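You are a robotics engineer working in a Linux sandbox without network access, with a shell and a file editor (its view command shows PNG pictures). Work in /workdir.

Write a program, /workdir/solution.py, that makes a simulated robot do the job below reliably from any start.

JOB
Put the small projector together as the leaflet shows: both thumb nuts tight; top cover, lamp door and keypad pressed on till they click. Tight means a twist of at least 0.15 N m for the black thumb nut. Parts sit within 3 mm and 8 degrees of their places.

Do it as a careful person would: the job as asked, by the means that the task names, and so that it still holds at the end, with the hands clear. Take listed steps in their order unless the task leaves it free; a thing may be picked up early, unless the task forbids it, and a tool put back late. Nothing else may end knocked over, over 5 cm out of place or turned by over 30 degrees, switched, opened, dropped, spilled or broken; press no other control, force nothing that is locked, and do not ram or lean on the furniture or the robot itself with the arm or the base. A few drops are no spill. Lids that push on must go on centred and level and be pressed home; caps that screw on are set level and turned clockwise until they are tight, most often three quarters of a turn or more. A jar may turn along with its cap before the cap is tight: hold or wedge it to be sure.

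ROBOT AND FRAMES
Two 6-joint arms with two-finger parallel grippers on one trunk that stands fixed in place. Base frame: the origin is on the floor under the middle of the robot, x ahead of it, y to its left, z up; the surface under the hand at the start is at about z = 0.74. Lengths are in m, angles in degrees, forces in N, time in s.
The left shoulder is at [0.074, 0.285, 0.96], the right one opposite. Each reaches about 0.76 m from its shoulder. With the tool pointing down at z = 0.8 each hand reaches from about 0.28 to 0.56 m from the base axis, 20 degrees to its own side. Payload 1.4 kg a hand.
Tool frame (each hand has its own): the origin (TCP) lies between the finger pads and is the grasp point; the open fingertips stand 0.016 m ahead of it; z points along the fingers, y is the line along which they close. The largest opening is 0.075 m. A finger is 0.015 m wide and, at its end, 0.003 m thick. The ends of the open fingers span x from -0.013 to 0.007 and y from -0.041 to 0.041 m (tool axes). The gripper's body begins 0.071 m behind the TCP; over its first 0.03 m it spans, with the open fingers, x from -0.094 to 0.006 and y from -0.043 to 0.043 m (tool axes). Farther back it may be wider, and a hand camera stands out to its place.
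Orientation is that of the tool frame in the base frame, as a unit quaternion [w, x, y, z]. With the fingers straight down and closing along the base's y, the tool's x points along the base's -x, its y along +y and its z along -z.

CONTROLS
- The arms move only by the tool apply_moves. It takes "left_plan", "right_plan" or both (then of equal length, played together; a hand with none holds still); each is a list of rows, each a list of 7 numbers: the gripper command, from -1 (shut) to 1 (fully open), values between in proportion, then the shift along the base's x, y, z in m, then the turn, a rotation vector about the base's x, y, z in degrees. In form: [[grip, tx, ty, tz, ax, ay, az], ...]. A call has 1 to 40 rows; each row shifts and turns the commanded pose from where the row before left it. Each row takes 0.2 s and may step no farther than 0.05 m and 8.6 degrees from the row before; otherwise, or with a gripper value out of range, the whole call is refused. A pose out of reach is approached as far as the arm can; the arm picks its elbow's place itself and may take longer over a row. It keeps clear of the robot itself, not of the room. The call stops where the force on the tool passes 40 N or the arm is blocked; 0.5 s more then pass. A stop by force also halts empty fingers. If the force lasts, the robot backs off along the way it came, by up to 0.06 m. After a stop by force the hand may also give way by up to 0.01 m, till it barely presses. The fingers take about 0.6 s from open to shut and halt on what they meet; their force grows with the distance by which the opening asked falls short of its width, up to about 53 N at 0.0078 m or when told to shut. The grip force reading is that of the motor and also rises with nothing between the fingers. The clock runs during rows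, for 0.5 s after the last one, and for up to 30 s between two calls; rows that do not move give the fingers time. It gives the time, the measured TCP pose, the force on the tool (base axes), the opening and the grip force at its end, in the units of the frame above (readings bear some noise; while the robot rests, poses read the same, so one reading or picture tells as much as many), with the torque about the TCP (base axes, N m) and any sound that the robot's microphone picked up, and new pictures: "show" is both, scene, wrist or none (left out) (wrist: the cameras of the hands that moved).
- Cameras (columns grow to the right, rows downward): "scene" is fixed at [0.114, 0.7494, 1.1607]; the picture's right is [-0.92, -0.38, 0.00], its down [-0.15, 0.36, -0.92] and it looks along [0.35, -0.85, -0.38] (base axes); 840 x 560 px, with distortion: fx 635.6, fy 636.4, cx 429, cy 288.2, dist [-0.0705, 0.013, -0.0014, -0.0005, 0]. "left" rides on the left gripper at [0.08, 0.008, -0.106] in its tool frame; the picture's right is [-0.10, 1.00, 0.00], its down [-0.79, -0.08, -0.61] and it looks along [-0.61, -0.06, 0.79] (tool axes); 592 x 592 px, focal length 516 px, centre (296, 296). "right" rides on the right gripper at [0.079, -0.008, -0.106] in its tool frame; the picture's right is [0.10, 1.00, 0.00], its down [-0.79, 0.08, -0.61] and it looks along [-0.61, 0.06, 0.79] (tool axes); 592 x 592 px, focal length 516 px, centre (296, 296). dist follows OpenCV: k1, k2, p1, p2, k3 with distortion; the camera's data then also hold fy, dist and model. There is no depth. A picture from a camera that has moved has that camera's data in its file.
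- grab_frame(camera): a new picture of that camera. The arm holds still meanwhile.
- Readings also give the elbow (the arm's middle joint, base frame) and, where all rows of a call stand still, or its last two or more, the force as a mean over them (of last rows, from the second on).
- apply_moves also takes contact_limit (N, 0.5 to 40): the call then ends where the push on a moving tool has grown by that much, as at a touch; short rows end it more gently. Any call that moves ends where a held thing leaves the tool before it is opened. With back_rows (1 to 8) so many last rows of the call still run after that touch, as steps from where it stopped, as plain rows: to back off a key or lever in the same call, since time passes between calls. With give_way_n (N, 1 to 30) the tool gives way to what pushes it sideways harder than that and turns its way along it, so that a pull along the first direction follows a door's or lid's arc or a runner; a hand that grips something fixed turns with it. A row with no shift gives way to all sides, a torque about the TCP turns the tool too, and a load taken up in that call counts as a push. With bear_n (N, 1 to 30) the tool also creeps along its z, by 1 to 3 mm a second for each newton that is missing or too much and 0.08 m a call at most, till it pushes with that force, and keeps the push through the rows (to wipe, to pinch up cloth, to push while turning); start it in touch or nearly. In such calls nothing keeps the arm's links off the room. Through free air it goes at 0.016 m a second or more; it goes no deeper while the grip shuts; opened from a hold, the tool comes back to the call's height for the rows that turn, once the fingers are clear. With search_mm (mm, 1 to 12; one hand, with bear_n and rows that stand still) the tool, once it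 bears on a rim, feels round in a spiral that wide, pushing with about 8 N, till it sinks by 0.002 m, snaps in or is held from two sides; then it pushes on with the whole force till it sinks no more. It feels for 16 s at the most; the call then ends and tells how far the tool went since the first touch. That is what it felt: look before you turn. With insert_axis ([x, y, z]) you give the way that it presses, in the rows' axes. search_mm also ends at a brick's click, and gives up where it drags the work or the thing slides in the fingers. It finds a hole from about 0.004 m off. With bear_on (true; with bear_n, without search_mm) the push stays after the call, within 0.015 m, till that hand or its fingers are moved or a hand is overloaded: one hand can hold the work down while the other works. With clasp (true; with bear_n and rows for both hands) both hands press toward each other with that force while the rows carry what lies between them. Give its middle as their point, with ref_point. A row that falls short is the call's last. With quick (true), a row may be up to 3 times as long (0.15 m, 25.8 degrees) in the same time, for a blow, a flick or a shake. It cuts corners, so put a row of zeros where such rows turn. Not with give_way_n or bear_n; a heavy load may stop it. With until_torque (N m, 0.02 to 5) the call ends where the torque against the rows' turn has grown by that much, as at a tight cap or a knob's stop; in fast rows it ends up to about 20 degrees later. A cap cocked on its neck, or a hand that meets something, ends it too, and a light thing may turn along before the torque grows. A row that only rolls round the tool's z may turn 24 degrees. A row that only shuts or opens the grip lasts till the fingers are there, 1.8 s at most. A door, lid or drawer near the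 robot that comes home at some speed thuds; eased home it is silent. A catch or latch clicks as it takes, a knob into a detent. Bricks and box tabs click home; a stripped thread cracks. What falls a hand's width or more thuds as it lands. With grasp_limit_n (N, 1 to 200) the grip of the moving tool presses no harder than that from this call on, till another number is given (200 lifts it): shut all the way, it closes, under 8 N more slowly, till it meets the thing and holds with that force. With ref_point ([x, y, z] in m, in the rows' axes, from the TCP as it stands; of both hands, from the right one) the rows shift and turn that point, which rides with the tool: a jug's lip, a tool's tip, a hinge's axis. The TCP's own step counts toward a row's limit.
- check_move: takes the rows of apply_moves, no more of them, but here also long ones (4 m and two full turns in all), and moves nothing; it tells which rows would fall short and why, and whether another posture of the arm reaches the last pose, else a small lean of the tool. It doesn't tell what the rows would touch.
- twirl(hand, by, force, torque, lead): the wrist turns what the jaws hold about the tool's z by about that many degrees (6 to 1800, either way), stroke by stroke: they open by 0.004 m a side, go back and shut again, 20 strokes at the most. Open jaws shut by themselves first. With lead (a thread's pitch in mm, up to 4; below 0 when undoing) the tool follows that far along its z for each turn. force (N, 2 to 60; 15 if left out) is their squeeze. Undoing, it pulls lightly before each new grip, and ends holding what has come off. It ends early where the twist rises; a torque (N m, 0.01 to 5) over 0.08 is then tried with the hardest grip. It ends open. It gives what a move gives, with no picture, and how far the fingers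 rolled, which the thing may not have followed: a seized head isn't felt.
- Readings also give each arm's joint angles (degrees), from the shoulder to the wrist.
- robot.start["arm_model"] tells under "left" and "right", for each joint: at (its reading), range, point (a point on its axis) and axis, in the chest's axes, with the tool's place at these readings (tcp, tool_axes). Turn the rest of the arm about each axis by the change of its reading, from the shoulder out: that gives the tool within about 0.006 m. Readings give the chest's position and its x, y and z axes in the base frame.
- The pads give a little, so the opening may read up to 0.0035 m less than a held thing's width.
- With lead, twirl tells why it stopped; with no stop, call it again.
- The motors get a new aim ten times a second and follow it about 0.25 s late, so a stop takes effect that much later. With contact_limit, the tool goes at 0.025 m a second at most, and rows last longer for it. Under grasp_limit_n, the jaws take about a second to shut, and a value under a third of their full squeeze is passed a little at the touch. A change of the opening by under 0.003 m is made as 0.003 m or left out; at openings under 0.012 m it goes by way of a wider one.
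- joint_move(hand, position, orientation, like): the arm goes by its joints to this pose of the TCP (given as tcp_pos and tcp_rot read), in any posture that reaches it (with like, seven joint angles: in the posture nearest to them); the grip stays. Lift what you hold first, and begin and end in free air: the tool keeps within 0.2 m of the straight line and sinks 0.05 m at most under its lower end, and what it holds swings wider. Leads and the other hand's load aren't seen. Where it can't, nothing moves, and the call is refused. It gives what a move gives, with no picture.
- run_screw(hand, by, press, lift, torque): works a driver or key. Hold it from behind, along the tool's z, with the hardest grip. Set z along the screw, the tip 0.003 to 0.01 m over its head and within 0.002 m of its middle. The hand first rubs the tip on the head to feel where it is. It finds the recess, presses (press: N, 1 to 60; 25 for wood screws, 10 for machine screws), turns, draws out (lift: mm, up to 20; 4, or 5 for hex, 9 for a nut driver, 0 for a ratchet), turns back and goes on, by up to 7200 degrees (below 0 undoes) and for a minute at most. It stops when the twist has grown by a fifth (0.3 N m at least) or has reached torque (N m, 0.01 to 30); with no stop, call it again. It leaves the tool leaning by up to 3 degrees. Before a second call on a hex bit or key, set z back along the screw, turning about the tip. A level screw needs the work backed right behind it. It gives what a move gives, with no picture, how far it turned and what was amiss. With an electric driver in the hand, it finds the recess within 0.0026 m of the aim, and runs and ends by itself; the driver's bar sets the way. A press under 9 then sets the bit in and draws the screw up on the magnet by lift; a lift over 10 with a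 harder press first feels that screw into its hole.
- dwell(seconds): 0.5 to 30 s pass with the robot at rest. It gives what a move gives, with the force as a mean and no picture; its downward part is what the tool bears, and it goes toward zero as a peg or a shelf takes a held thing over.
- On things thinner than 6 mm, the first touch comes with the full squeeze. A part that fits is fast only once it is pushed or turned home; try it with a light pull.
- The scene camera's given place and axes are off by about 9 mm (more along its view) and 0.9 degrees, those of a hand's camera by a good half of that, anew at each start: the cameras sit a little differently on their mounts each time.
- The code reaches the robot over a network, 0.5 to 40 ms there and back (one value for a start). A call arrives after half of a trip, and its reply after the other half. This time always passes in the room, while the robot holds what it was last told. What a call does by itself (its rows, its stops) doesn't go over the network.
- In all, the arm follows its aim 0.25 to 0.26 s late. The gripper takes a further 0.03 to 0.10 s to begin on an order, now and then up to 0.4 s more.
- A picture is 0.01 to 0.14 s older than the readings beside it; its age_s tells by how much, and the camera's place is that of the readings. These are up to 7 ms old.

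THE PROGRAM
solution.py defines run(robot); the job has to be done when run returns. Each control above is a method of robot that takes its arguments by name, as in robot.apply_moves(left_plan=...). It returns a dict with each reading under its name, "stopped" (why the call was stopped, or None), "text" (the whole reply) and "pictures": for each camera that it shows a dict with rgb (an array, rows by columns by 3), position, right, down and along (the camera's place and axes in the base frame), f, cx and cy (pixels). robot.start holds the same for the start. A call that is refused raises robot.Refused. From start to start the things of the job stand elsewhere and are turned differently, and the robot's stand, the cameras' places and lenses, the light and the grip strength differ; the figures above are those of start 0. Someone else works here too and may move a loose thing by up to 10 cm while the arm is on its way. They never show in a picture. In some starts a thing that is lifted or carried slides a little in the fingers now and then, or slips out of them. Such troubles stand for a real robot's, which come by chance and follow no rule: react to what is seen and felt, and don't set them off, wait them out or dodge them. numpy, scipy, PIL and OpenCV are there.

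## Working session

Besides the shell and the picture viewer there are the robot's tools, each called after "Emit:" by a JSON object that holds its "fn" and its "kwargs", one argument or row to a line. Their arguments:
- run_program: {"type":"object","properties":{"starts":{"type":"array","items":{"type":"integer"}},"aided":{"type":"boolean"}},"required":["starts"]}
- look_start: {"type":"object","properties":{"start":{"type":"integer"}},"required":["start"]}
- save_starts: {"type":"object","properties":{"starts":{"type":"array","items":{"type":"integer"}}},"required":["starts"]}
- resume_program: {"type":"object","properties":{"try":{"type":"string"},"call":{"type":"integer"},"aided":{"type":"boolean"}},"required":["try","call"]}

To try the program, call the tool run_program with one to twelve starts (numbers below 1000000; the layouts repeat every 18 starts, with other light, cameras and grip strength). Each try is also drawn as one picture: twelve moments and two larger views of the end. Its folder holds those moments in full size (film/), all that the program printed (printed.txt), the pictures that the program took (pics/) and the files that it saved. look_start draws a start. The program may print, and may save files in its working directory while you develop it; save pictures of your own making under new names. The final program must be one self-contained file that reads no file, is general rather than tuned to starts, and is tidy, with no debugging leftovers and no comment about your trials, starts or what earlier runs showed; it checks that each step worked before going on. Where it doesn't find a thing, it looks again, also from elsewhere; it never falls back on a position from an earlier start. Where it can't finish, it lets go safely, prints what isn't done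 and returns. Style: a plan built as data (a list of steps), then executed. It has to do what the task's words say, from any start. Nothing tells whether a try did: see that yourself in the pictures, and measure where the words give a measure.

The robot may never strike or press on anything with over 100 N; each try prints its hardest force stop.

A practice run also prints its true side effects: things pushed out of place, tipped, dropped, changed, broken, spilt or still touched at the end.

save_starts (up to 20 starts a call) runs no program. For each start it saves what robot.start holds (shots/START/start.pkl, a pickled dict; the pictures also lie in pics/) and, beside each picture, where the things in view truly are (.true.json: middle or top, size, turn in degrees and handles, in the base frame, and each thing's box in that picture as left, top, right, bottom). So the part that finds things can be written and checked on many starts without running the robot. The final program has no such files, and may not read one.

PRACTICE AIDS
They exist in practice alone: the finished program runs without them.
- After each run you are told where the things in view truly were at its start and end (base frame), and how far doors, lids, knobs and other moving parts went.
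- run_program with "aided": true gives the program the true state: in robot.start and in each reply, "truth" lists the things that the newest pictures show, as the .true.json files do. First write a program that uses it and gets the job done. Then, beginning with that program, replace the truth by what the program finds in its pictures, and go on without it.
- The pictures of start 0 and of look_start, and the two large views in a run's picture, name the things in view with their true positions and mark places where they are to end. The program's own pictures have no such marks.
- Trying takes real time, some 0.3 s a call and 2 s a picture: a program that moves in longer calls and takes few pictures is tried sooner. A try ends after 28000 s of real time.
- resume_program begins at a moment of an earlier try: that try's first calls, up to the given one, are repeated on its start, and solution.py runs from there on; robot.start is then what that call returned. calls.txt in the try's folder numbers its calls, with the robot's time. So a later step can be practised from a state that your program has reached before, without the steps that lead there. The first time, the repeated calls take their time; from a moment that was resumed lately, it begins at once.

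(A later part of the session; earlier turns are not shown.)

View /workdir/v/a.jpg

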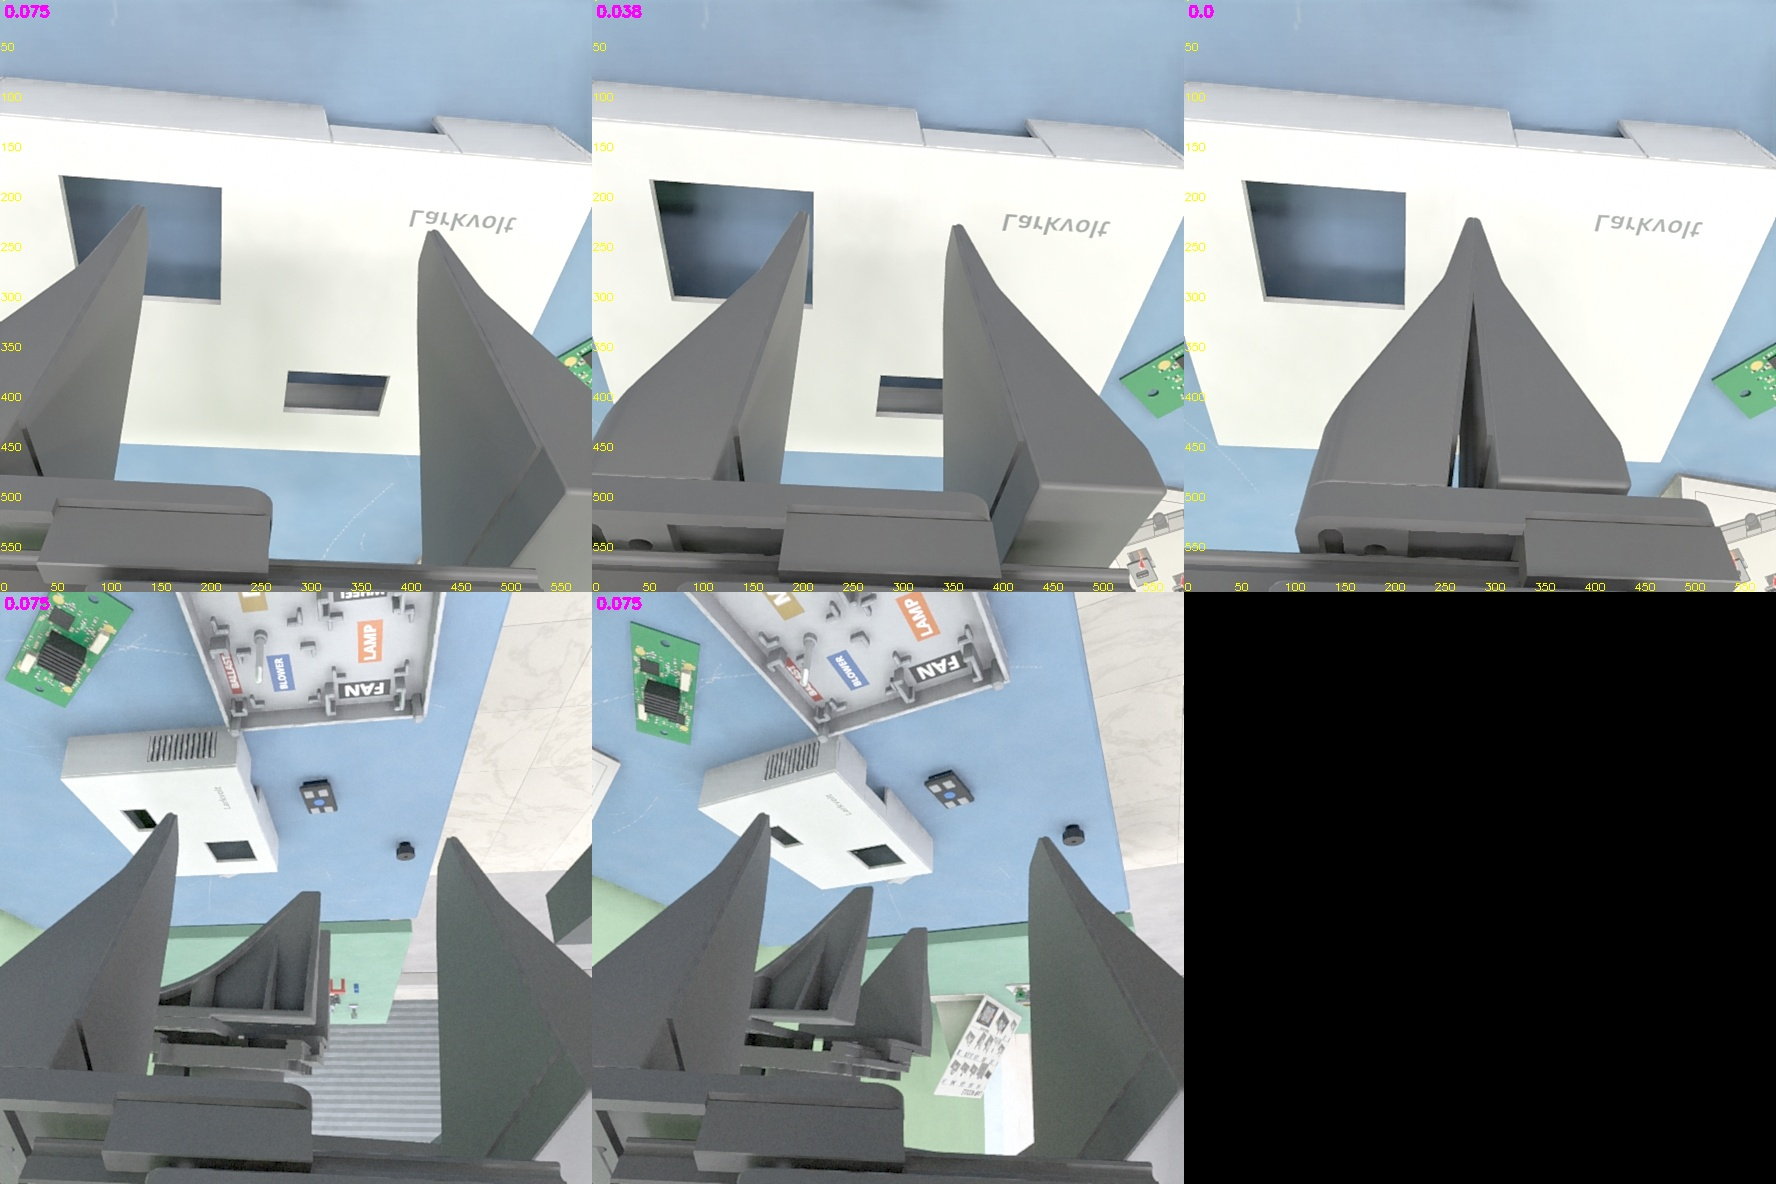

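```bash
cd /workdir; ls; ls src dev; wc -l src/* dev/*.py
```

```text
case_fit.pkl
case_fit2.pkl
crop.py
d0
d1
dev
err.pkl
kin0.py
layouts.txt
mont.py
pics
runs
shots
shots0.pkl
shots1.pkl
shots6.pkl
shots8.pkl
solution.py
src
start0
t.py
v
dev:
base.py
e1.py
e2.py
e3.py
e4.py
e5.py
err1.py
err2.py
mcase.py
mcase2.py
mv0.py
mv1.py
vis.py

src:
a_geom.py
b_solids.py
d_fit.py
  138 src/a_geom.py
   89 src/b_solids.py
  218 src/d_fit.py
   41 dev/base.py
   11 dev/e1.py
   47 dev/e2.py
   34 dev/e3.py
   23 dev/e4.py
   35 dev/e5.py
   17 dev/err1.py
   30 dev/err2.py
   31 dev/mcase.py
   34 dev/mcase2.py
   16 dev/mv0.py
   38 dev/mv1.py
   57 dev/vis.py
  859 total
```

```bash
cd /workdir; cat src/a_geom.py src/b_solids.py src/d_fit.py
```

```text
import numpy as np
import cv2
from scipy.spatial.transform import Rotation


# ---------------------------------------------------------------- geometry

def turn(vector):
    """Rotation matrix of a rotation vector in degrees."""
    return cv2.Rodrigues(np.radians(np.asarray(vector, float)))[0]


def turn_of(matrix):
    """Rotation vector in degrees of a rotation matrix or a pose."""
    return Rotation.from_matrix(matrix[:3, :3]).as_rotvec(degrees=True)


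def rx(a):
    c, s = np.cos(np.radians(a)), np.sin(np.radians(a))
    return np.array([[1, 0, 0], [0, c, -s], [0, s, c]])


def ry(a):
    c, s = np.cos(np.radians(a)), np.sin(np.radians(a))
    return np.array([[c, 0, s], [0, 1, 0], [-s, 0, c]])


def rz(a):
    c, s = np.cos(np.radians(a)), np.sin(np.radians(a))
    return np.array([[c, -s, 0], [s, c, 0], [0, 0, 1]])


def pose(p=(0, 0, 0), R=np.eye(3)):
    T = np.eye(4)
    T[:3, :3], T[:3, 3] = R, p
    return T


def flat(x, y, z, yaw=0.0):
    return pose((x, y, z), rz(yaw))


def inv(T):
    return pose(-T[:3, :3].T @ T[:3, 3], T[:3, :3].T)


def carry(T, points):
    return np.asarray(points, float) @ T[:3, :3].T + T[:3, 3]


def shifted(T, by):
    return pose(T[:3, 3] + by, T[:3, :3])


def raised(T, by):
    return shifted(T, (0, 0, by))


def yaw_of(T):
    return np.degrees(np.arctan2(T[1, 0] - T[0, 1], T[0, 0] + T[1, 1]))


def lean_of(T):
    return np.degrees(np.arccos(np.clip(T[2, 2], -1, 1)))


def wrap(angle, period=360.0):
    return (angle + period / 2) % period - period / 2


def length(v):
    return float(np.linalg.norm(v))


def gap_between(A, B):
    """Distance and angle between two poses."""
    return length(A[:3, 3] - B[:3, 3]), length(turn_of(A[:3, :3] @ B[:3, :3].T))


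def blend(A, B, t):
    R = turn(t * turn_of(B[:3, :3] @ A[:3, :3].T)) @ A[:3, :3]
    return pose(A[:3, 3] + t * (B[:3, 3] - A[:3, 3]), R)


# -------------------------------------------------------------- kinematics

SIDES = {"left": 1, "right": -1}
UPPER_ARM, FOREARM, FOREARM_RISE = 0.264, 0.245, 0.06
SHOULDER_OUT, WRIST_LINK, HAND_LENGTH, HAND_OFFSET = 0.02, 0.074, 0.1663, 0.044
JOINT_LOW = np.array([-148.0, -88, 2, -88, 2, -118])
JOINT_HIGH = np.array([173.0, 118, 175, 88, 178, 118])
TOOL_IN_WRIST = np.array([[0.0, 0, 1], [0, 1, 0], [-1, 0, 0]])
DOWN = np.diag([-1.0, 1, -1])


def shoulder(side):
    return np.array([0.06, 0.3 * side, 0.96])


def posture_of(side, T):
    """A tool pose as heading, wrist radius, wrist height, pitch, swing and roll."""
    w = T[:3, 3] - HAND_LENGTH * T[:3, 2] - HAND_OFFSET * T[:3, 0] - shoulder(side)
    heading = np.degrees(np.arctan2(w[1], w[0]))
    R = rz(-heading) @ T[:3, :3]
    pitch = np.degrees(np.arctan2(-R[2, 2], R[0, 2]))
    swing = np.degrees(np.arcsin(np.clip(R[1, 2], -1, 1)))
    M = (ry(pitch) @ rz(swing)).T @ R
    radius = np.hypot(w[0], w[1]) - SHOULDER_OUT - WRIST_LINK * np.cos(np.radians(pitch))
    height = w[2] + WRIST_LINK * np.sin(np.radians(pitch))
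    return np.array([heading, radius, height, pitch, swing, np.degrees(np.arctan2(M[2, 1], M[1, 1]))])


def pose_of(side, posture):
    heading, radius, height, pitch, swing, roll = posture
    R = rz(heading)
    p = shoulder(side) + R @ (radius + SHOULDER_OUT, 0, height)
    R = R @ ry(pitch)
    p = p + R[:, 0] * WRIST_LINK
    R = R @ rz(swing) @ rx(roll)
    return pose(p + R @ (HAND_LENGTH, 0, -HAND_OFFSET), R @ TOOL_IN_WRIST)


def joints_of(side, T):
    """Joint angles for a tool pose, with the arm straight where it is out of reach."""
    heading, radius, height, pitch, swing, roll = posture_of(side, T)
    fore = np.hypot(FOREARM, FOREARM_RISE)
    cosine = np.clip((radius ** 2 + height ** 2 - UPPER_ARM ** 2 - fore ** 2) / (2 * UPPER_ARM * fore), -1, 1)
    bend = np.arccos(cosine)
    lift = np.degrees(np.arctan2(radius, height) - np.arctan2(fore * np.sin(bend), UPPER_ARM + fore * cosine))
    elbow = np.degrees(bend + np.arctan2(FOREARM_RISE, FOREARM))
    return np.array([-side * heading, lift, elbow, pitch - lift - elbow + 90, 90 + side * swing, -side * roll])


def tool_of(side, q):
    wrist = ry(q[1]) @ (0, 0, UPPER_ARM) + ry(q[1] + q[2] - 90) @ (FOREARM, 0, FOREARM_RISE)
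    return pose_of(side, (-side * q[0], wrist[0], wrist[2], q[1] + q[2] + q[3] - 90,
                          side * (q[4] - 90), -side * q[5]))


# ------------------------------------------------------------ solid models

class Solid:
    """A convex polygon drawn out along one axis; given in mm, kept in m."""

    def __init__(self, outline, low, high, colour, axis=2, bevel=0.0, trust=1.0):
        order = {2: [0, 1, 2], 0: [2, 0, 1], 1: [0, 2, 1]}[axis]
        n = len(outline)
        ring = np.asarray(outline, float)
        self.corners = np.vstack([np.c_[ring, np.full(n, end)] for end in (low, high)])[:, order] / 1000
        side = np.roll(ring, -1, 0) - ring
        outward = np.c_[side[:, 1], -side[:, 0]] / np.linalg.norm(side, axis=1)[:, None]
        outward *= np.sign(np.sum(outward * (ring - ring.mean(0)), 1))[:, None]
        self.normals = np.vstack([np.c_[outward, np.zeros(n)], [0, 0, -1], [0, 0, 1]])[:, order]
        self.offsets = (self.corners @ self.normals.T).max(0)
        self.colour, self.bevel, self.trust = colour, bevel / 1000, trust
        self.printed = high - low < 0.3
        after = [(i + 1) % n for i in range(n)]
        self.edges = [(i + n * k, after[i] + n * k, i, n + k, False) for k in (0, 1) for i in range(n)]
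        self.edges += [(after[i], after[i] + n, i, after[i], n > 8) for i in range(n)]


def box(x, y, z, colour, bevel=0.0, trust=1.0):
    (x0, x1), (y0, y1), z = (sorted(v) if np.ndim(v) else (-v, v) for v in (x, y, z))
    return Solid([(x0, y0), (x1, y0), (x1, y1), (x0, y1)], *z, colour, 2, bevel, trust)


def rod(centre, radius, span, colour, axis=2, bevel=0.0, trust=1.0):
    n = 20
    angles = np.arange(n) * 2 * np.pi / n
    radius = radius * 2 / (1 + np.cos(np.pi / n))
    ring = np.c_[np.cos(angles), np.sin(angles)] * radius + centre
    return Solid(ring, *sorted(span), colour, axis, bevel, trust)


class Shape:
    """A thing made of solids, with points along its edges."""

    def __init__(self, solids, spacing=1.2):
        self.solids = solids
        corners = np.vstack([s.corners for s in solids])
        self.low, self.high = corners.min(0), corners.max(0)
        self.corners = corners
        self.starts = np.cumsum([0] + [len(s.corners) for s in solids])[:-1]
        self.first_face = np.cumsum([0] + [len(s.normals) for s in solids])
        self.normals = np.vstack([s.normals for s in solids])
        self.colours = np.vstack([np.tile(s.colour, (len(s.normals), 1)) for s in solids]).astype(float)
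        self.owner = np.repeat(np.arange(len(solids)), np.diff(self.first_face))
        rows = []
        for index, s in enumerate(solids):
            for a, b, f, g, smooth in s.edges if s.trust else ():
                along = s.corners[b] - s.corners[a]
                size = length(along) * 1000
                if size < 0.3:
                    continue
                n = max(1, int(size / spacing))
                for t in (np.arange(n) + 0.5) / n:
                    rows.append([*(s.corners[a] + t * along), *(along / length(along)), *s.normals[f],
                                 *s.normals[g], smooth, s.bevel, s.trust, index])
        self.edge_points = np.array(rows).reshape(-1, 16)

    def cast(self, T, rays, depth):
        """Faces that rays (x/z, y/z) of a camera meet nearer than depth, which is updated."""
        faces = np.full(len(rays), -1)
        seen = carry(T, self.corners)
        if seen[:, 2].max() < 0.01:
            return faces
        spots = seen[:, :2] / np.maximum(seen[:, 2:], 1e-3)
        low, high = np.minimum.reduceat(spots, self.starts), np.maximum.reduceat(spots, self.starts)
        near = np.flatnonzero(np.all((rays >= low.min(0)) & (rays <= high.max(0)), 1))
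        if not len(near):
            return faces
        u, v = rays[near].T
        ways, eye = np.c_[u, v, np.ones(len(u))] @ T[:3, :3], inv(T)[:3, 3]
        for index, s in enumerate(self.solids):
            (u0, v0), (u1, v1) = low[index], high[index]
            k = np.flatnonzero((u >= u0) & (u <= u1) & (v >= v0) & (v <= v1))
            if not len(k):
                continue
            slope = s.normals @ ways[k].T + 1e-12
            t = (s.offsets - s.normals @ eye)[:, None] / slope
            entry = np.where(slope < 0, t, -np.inf)
            face, enter = entry.argmax(0), entry.max(0)
            hit = (enter < np.where(slope > 0, t, np.inf).min(0)) & (enter > 0) & (enter < depth[near[k]])
            depth[near[k[hit]]] = enter[hit]
            faces[near[k[hit]]] = self.first_face[index] + face[hit]
        return faces


# ------------------------------------------------- fitting models to pictures

TABLE_COLOUR = np.array([84.0, 124.0, 164.0])
SIDE_LIGHT = np.array([0.62, 0.66, 0.72])
TO_OPPONENT = np.array([[1 / 3, 1 / 3, 1 / 3], [1.0, -1.0, 0.0], [0.0, -1.0, 1.0]]).T


def lit(colours, up):
    """Colours of faces whose normals point upward by so much."""
    return colours * (SIDE_LIGHT + (1 - SIDE_LIGHT) * np.clip(up, -0.5, 1)[:, None])


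class View:
    """A hand camera's picture, with the camera's pose and the fingers that hide part of it."""

    def __init__(self, picture, camera, fingers=(), gain=None):
        self.f, self.centre = picture["f"], np.array([picture["cx"], picture["cy"]]) - 0.5
        self.camera, self.fingers = camera, list(fingers)
        self.raw = cv2.GaussianBlur(np.asarray(picture["rgb"], np.float32), (0, 0), 0.7)
        self.size = self.raw.shape[1::-1]
        self.gain = self.balance(np.ones(3) if gain is None else gain)
        self.rgb = (self.raw * self.gain).astype(np.float32)
        self.opponent = (self.rgb @ TO_OPPONENT).astype(np.float32)

    def balance(self, otherwise):
        """Gains that give the bench its usual colour."""
        pixels = self.raw[::4, ::4].reshape(-1, 3) + 1
        r, g, b = pixels.T
        bench = (g > 45) & (r < 0.87 * g) & (r > 0.45 * g) & (b > 1.1 * g) & (b < 1.6 * g)
        if bench.sum() < 400:
            return otherwise
        shades = pixels[bench]
        brighter = shades[:, 1] >= np.percentile(shades[:, 1], 25)
        return TABLE_COLOUR / np.median(shades[brighter], 0)

    def pixels(self, points):
        """Pixels of points given in the camera's frame."""
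        return points[:, :2] / np.maximum(points[:, 2:], 1e-3) * self.f + self.centre

    def project(self, points):
        return self.pixels(carry(inv(self.camera), np.atleast_2d(points)))

    def on_level(self, pixels, z):
        ways = np.c_[(np.atleast_2d(pixels) - self.centre) / self.f, np.ones(len(np.atleast_2d(pixels)))]
        ways = ways @ self.camera[:3, :3].T
        reach = (z - self.camera[2, 3]) / np.minimum(ways[:, 2], -0.05)
        return self.camera[:3, 3] + ways * reach[:, None]

    def inside(self, pixels, margin=0.0):
        return np.all((pixels >= margin) & (pixels <= np.array(self.size) - 1 - margin), 1)

    def sample(self, image, pixels):
        grid = pixels.astype(np.float32)
        return cv2.remap(image, grid[..., 0], grid[..., 1], cv2.INTER_LINEAR, borderMode=cv2.BORDER_REPLICATE)

    def draw(self, pixels, scene):
        """Depth, scene index, face and colour that the scene shows at these pixels."""
        rays = (pixels - self.centre) / self.f
        depth, thing, face = np.full(len(rays), 9.0), np.full(len(rays), -1), np.full(len(rays), -1)
        colour = np.tile(TABLE_COLOUR * 0.88, (len(rays), 1))
        back = inv(self.camera)
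        for index, (shape, T) in enumerate(scene):
            faces = shape.cast(back @ T, rays, depth)
            hit = faces >= 0
            thing[hit], face[hit] = index, faces[hit]
            colour[hit] = lit(shape.colours[faces[hit]], shape.normals[faces[hit]] @ T[2, :3])
        return depth, thing, face, colour


class Outline:
    """The points on a thing's edges that a view should show, and what the picture has near them."""

    def __init__(self, view, shape, T, others=(), most=900):
        self.view = view
        local = inv(view.camera) @ T
        e = shape.edge_points
        sight = e[:, :3] - inv(local)[:3, 3]
        front1, front2 = np.sum(sight * e[:, 6:9], 1) < 0, np.sum(sight * e[:, 9:12], 1) < 0
        rim = front1 != front2
        seen = carry(local, e[:, :3])
        keep = (rim | (front1 & front2 & (e[:, 12] == 0))) & (seen[:, 2] > 0.03) & view.inside(view.pixels(seen), 4)
        keep = np.flatnonzero(keep)
        if len(keep) > 3 * most:
            keep = keep[np.linspace(0, len(keep) - 1, 3 * most).astype(int)]
        e, sight, rim, seen = e[keep], sight[keep], rim[keep], seen[keep]
        across = np.cross(sight, e[:, 3:6])
        across /= np.linalg.norm(across, axis=1)[:, None] + 1e-12
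        n1, n2, bevel = e[:, 6:9], e[:, 9:12], e[:, 13:14] * (1 - e[:, 12:13])
        across *= np.where(np.sum(across * (n1 + n2), 1) < 0, -1, 1)[:, None]
        normal = (across @ local[:3, :3].T)[:, :2]
        normal /= np.linalg.norm(normal, axis=1)[:, None] + 1e-12
        spots = view.pixels(seen)
        n = len(spots)
        scene = [(shape, T), *others, *view.fingers]
        probes = np.vstack([spots + normal * step for step in (-0.6, 0.6, -2.0, 2.0)])
        depth, thing, face, colour = (a.reshape(4, n, *a.shape[1:]) for a in view.draw(probes, scene))
        own = (thing == 0) & (shape.owner[face * (thing == 0)] == e[:, 15])
        good = (own[0] | own[1]) & (depth[:2].min(0) > seen[:, 2] - 0.002)
        good &= ~((thing[2:] > 0) & (depth[2:] < seen[:, 2])).any(0)
        self.inner, self.outer = colour[2] @ TO_OPPONENT, colour[3] @ TO_OPPONENT
        contrast = np.linalg.norm(self.outer - self.inner, axis=1)
        good &= (contrast > 14) & (np.abs(colour[0] - colour[2]).max(1) + np.abs(colour[1] - colour[3]).max(1) < 25)
        nearer = np.where((np.sum(across * n1, 1) < np.sum(across * n2, 1))[:, None], n1, n2)
        points = e[:, :3] - bevel * np.where(rim[:, None], nearer, (n1 + n2) / 2)
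        good = np.flatnonzero(good)
        if len(good) > most:
            good = good[np.linspace(0, len(good) - 1, most).astype(int)]
        self.points, self.normal, self.solid = points[good], normal[good], e[good, 15].astype(int)
        self.inner, self.outer = self.inner[good], self.outer[good]
        self.trust = e[good, 14] * np.clip(contrast[good] / 50, 0.3, 1) * np.where(rim[good] | (bevel[good, 0] == 0), 1, 0.4)
        self.spots = view.pixels(carry(local, self.points))

    def __len__(self):
        return len(self.points)

    def search(self, reach):
        """Rates each place within reach pixels across each edge, and keeps the best few."""
        steps = np.arange(-reach - 3, reach + 3.01, 0.5)
        along = self.normal[:, ::-1] * (-1, 1)
        line = self.spots[:, None] + self.normal[:, None] * steps[:, None]
        shades = sum(self.view.sample(self.view.opponent, line + along[:, None] * k) for k in (-1.2, 0, 1.2)) / 3
        wanted = self.outer - self.inner
        contrast = np.linalg.norm(wanted, axis=1)[:, None]
        level = np.einsum("nsc,nc->ns", shades, wanted / contrast)
        slope = level[:, 4:] - level[:, :-4]
        before, after = shades[:, 1:-11], shades[:, 11:-1]
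        step = after - before
        rise = level[:, 11:-1] - level[:, 1:-11]
        likeness = np.clip(rise / (np.linalg.norm(step, axis=2) + 2), 0, 1) ** 2
        weights = np.array([0.5, 1.0, 1.0])
        off = sum(np.sum(((found - due[:, None]) * weights) ** 2, 2) for found, due in ((before, self.inner), (after, self.outer)))
        middle = slope[:, 4:-4]
        quality = np.clip(middle / (0.3 * contrast + 3), 0, 1) * likeness / (1 + off / 60 ** 2)
        left, right = slope[:, 3:-5], slope[:, 5:-3]
        quality *= (middle >= left) & (middle > right)
        best = np.argsort(-quality, 1)[:, :4]
        pick = lambda a: np.take_along_axis(a, best, 1)
        bend = np.minimum(pick(left + right - 2 * middle), -1e-6)
        self.found = steps[6:-6][best] + np.clip(0.25 * pick(left - right) / bend, -0.25, 0.25)
        self.quality = pick(quality)

    def misses(self, local, spread):
        """For a pose in the camera: pixels to the matching edges, their weights, the points, the slopes."""
        seen = carry(local, self.points)
        moved = np.sum((self.view.pixels(seen) - self.spots) * self.normal, 1)
        miss = self.found - moved[:, None]
        weight = self.quality / (1 + (miss / spread) ** 2) ** 2
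        best = weight.argmax(1)
        rows = np.arange(len(best))
        slopes = np.c_[self.normal, -np.sum(self.normal * seen[:, :2], 1) / seen[:, 2]] * (self.view.f / seen[:, 2:])
        return miss[rows, best], weight[rows, best] * self.trust, seen, slopes

    def best_shift(self, reach):
        """The shift in the picture that puts the most points on edges."""
        grid = np.mgrid[-reach:reach + 1, -reach:reach + 1].reshape(2, -1).T
        grid = grid[np.hypot(*grid.T) <= reach]
        steps = np.arange(-reach, reach + 1)
        table = (self.quality[:, :, None] / (1 + ((self.found[:, :, None] - steps) / 2.0) ** 2)).max(1)
        index = np.rint(self.normal @ grid.T).astype(int) + reach
        votes = self.trust @ np.take_along_axis(table, index, 1)
        return grid[np.argmax(votes * (1 - 0.1 * np.sum(grid ** 2, 1) / reach ** 2))]


class Fit:
    """A fitted pose, with the share of edge points that matched and the information of the picture."""

    def __init__(self, T, share=0.0, count=0, information=None):
        self.T, self.share, self.count = T, share, count
        self.information = np.zeros((6, 6)) if information is None else information


def twist(T, reference):
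    """Shift (mm) and turn (degrees) that take the reference pose to T."""
    return np.r_[(T[:3, 3] - reference[:3, 3]) * 1000, turn_of(T[:3, :3] @ reference[:3, :3].T)]


def twisted(T, by):
    return pose(T[:3, 3] + by[:3] / 1000, turn(by[3:]) @ T[:3, :3])


def belief(shift, turning, axes=np.eye(3)):
    """Information matrix of spreads in mm and degrees along and about the given axes."""
    spreads = np.r_[np.ones(3) * shift, np.ones(3) * turning]
    frame = np.kron(np.eye(2), axes)
    return frame @ np.diag(spreads ** -2.0) @ frame.T


def fit_pose(view, shape, T, prior, others=(), reach=14, expected=None):
    """Moves a thing's model from pose T onto its edges in the picture."""
    expected = T if expected is None else expected
    back, R = inv(view.camera), view.camera[:3, :3]
    result = Fit(T)
    for span, spreads in ((reach, (5, 4, 3, 3, 2)), (7, (3, 2, 2, 1.5)), (4, (1.5, 1, 1, 1))):
        if span > reach:
            continue
        outline = Outline(view, shape, T, others)
        if len(outline) < 12:
            return Fit(T)
        outline.search(span)
        if span > 7:
            shift = outline.best_shift(span)
            depth = carry(back @ T, outline.points)[:, 2].mean()
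            T = shifted(T, R @ np.r_[shift * depth / view.f, 0])
        noise = 0.5 * np.sqrt(max(1.0, outline.trust.sum() / 25))
        for spread in spreads:
            miss, weight, seen, slopes = outline.misses(back @ T, spread)
            slopes = slopes @ R.T
            arms = carry(view.camera, seen) - T[:3, 3]
            J = np.c_[slopes / 1000, np.radians(np.cross(arms, slopes))]
            information = (J.T * weight) @ J / noise ** 2
            pull = (J.T * weight) @ miss / noise ** 2 - prior @ twist(T, expected)
            T = twisted(T, np.linalg.solve(information + prior, pull))
        miss, weight = outline.misses(back @ T, 2.5)[:2]
        matched = np.clip(weight / outline.trust / 0.35, 0, 1) * (np.abs(miss) < 1.8)
        result = Fit(T, float(matched @ outline.trust / outline.trust.sum()), len(outline), information)
    return result
```

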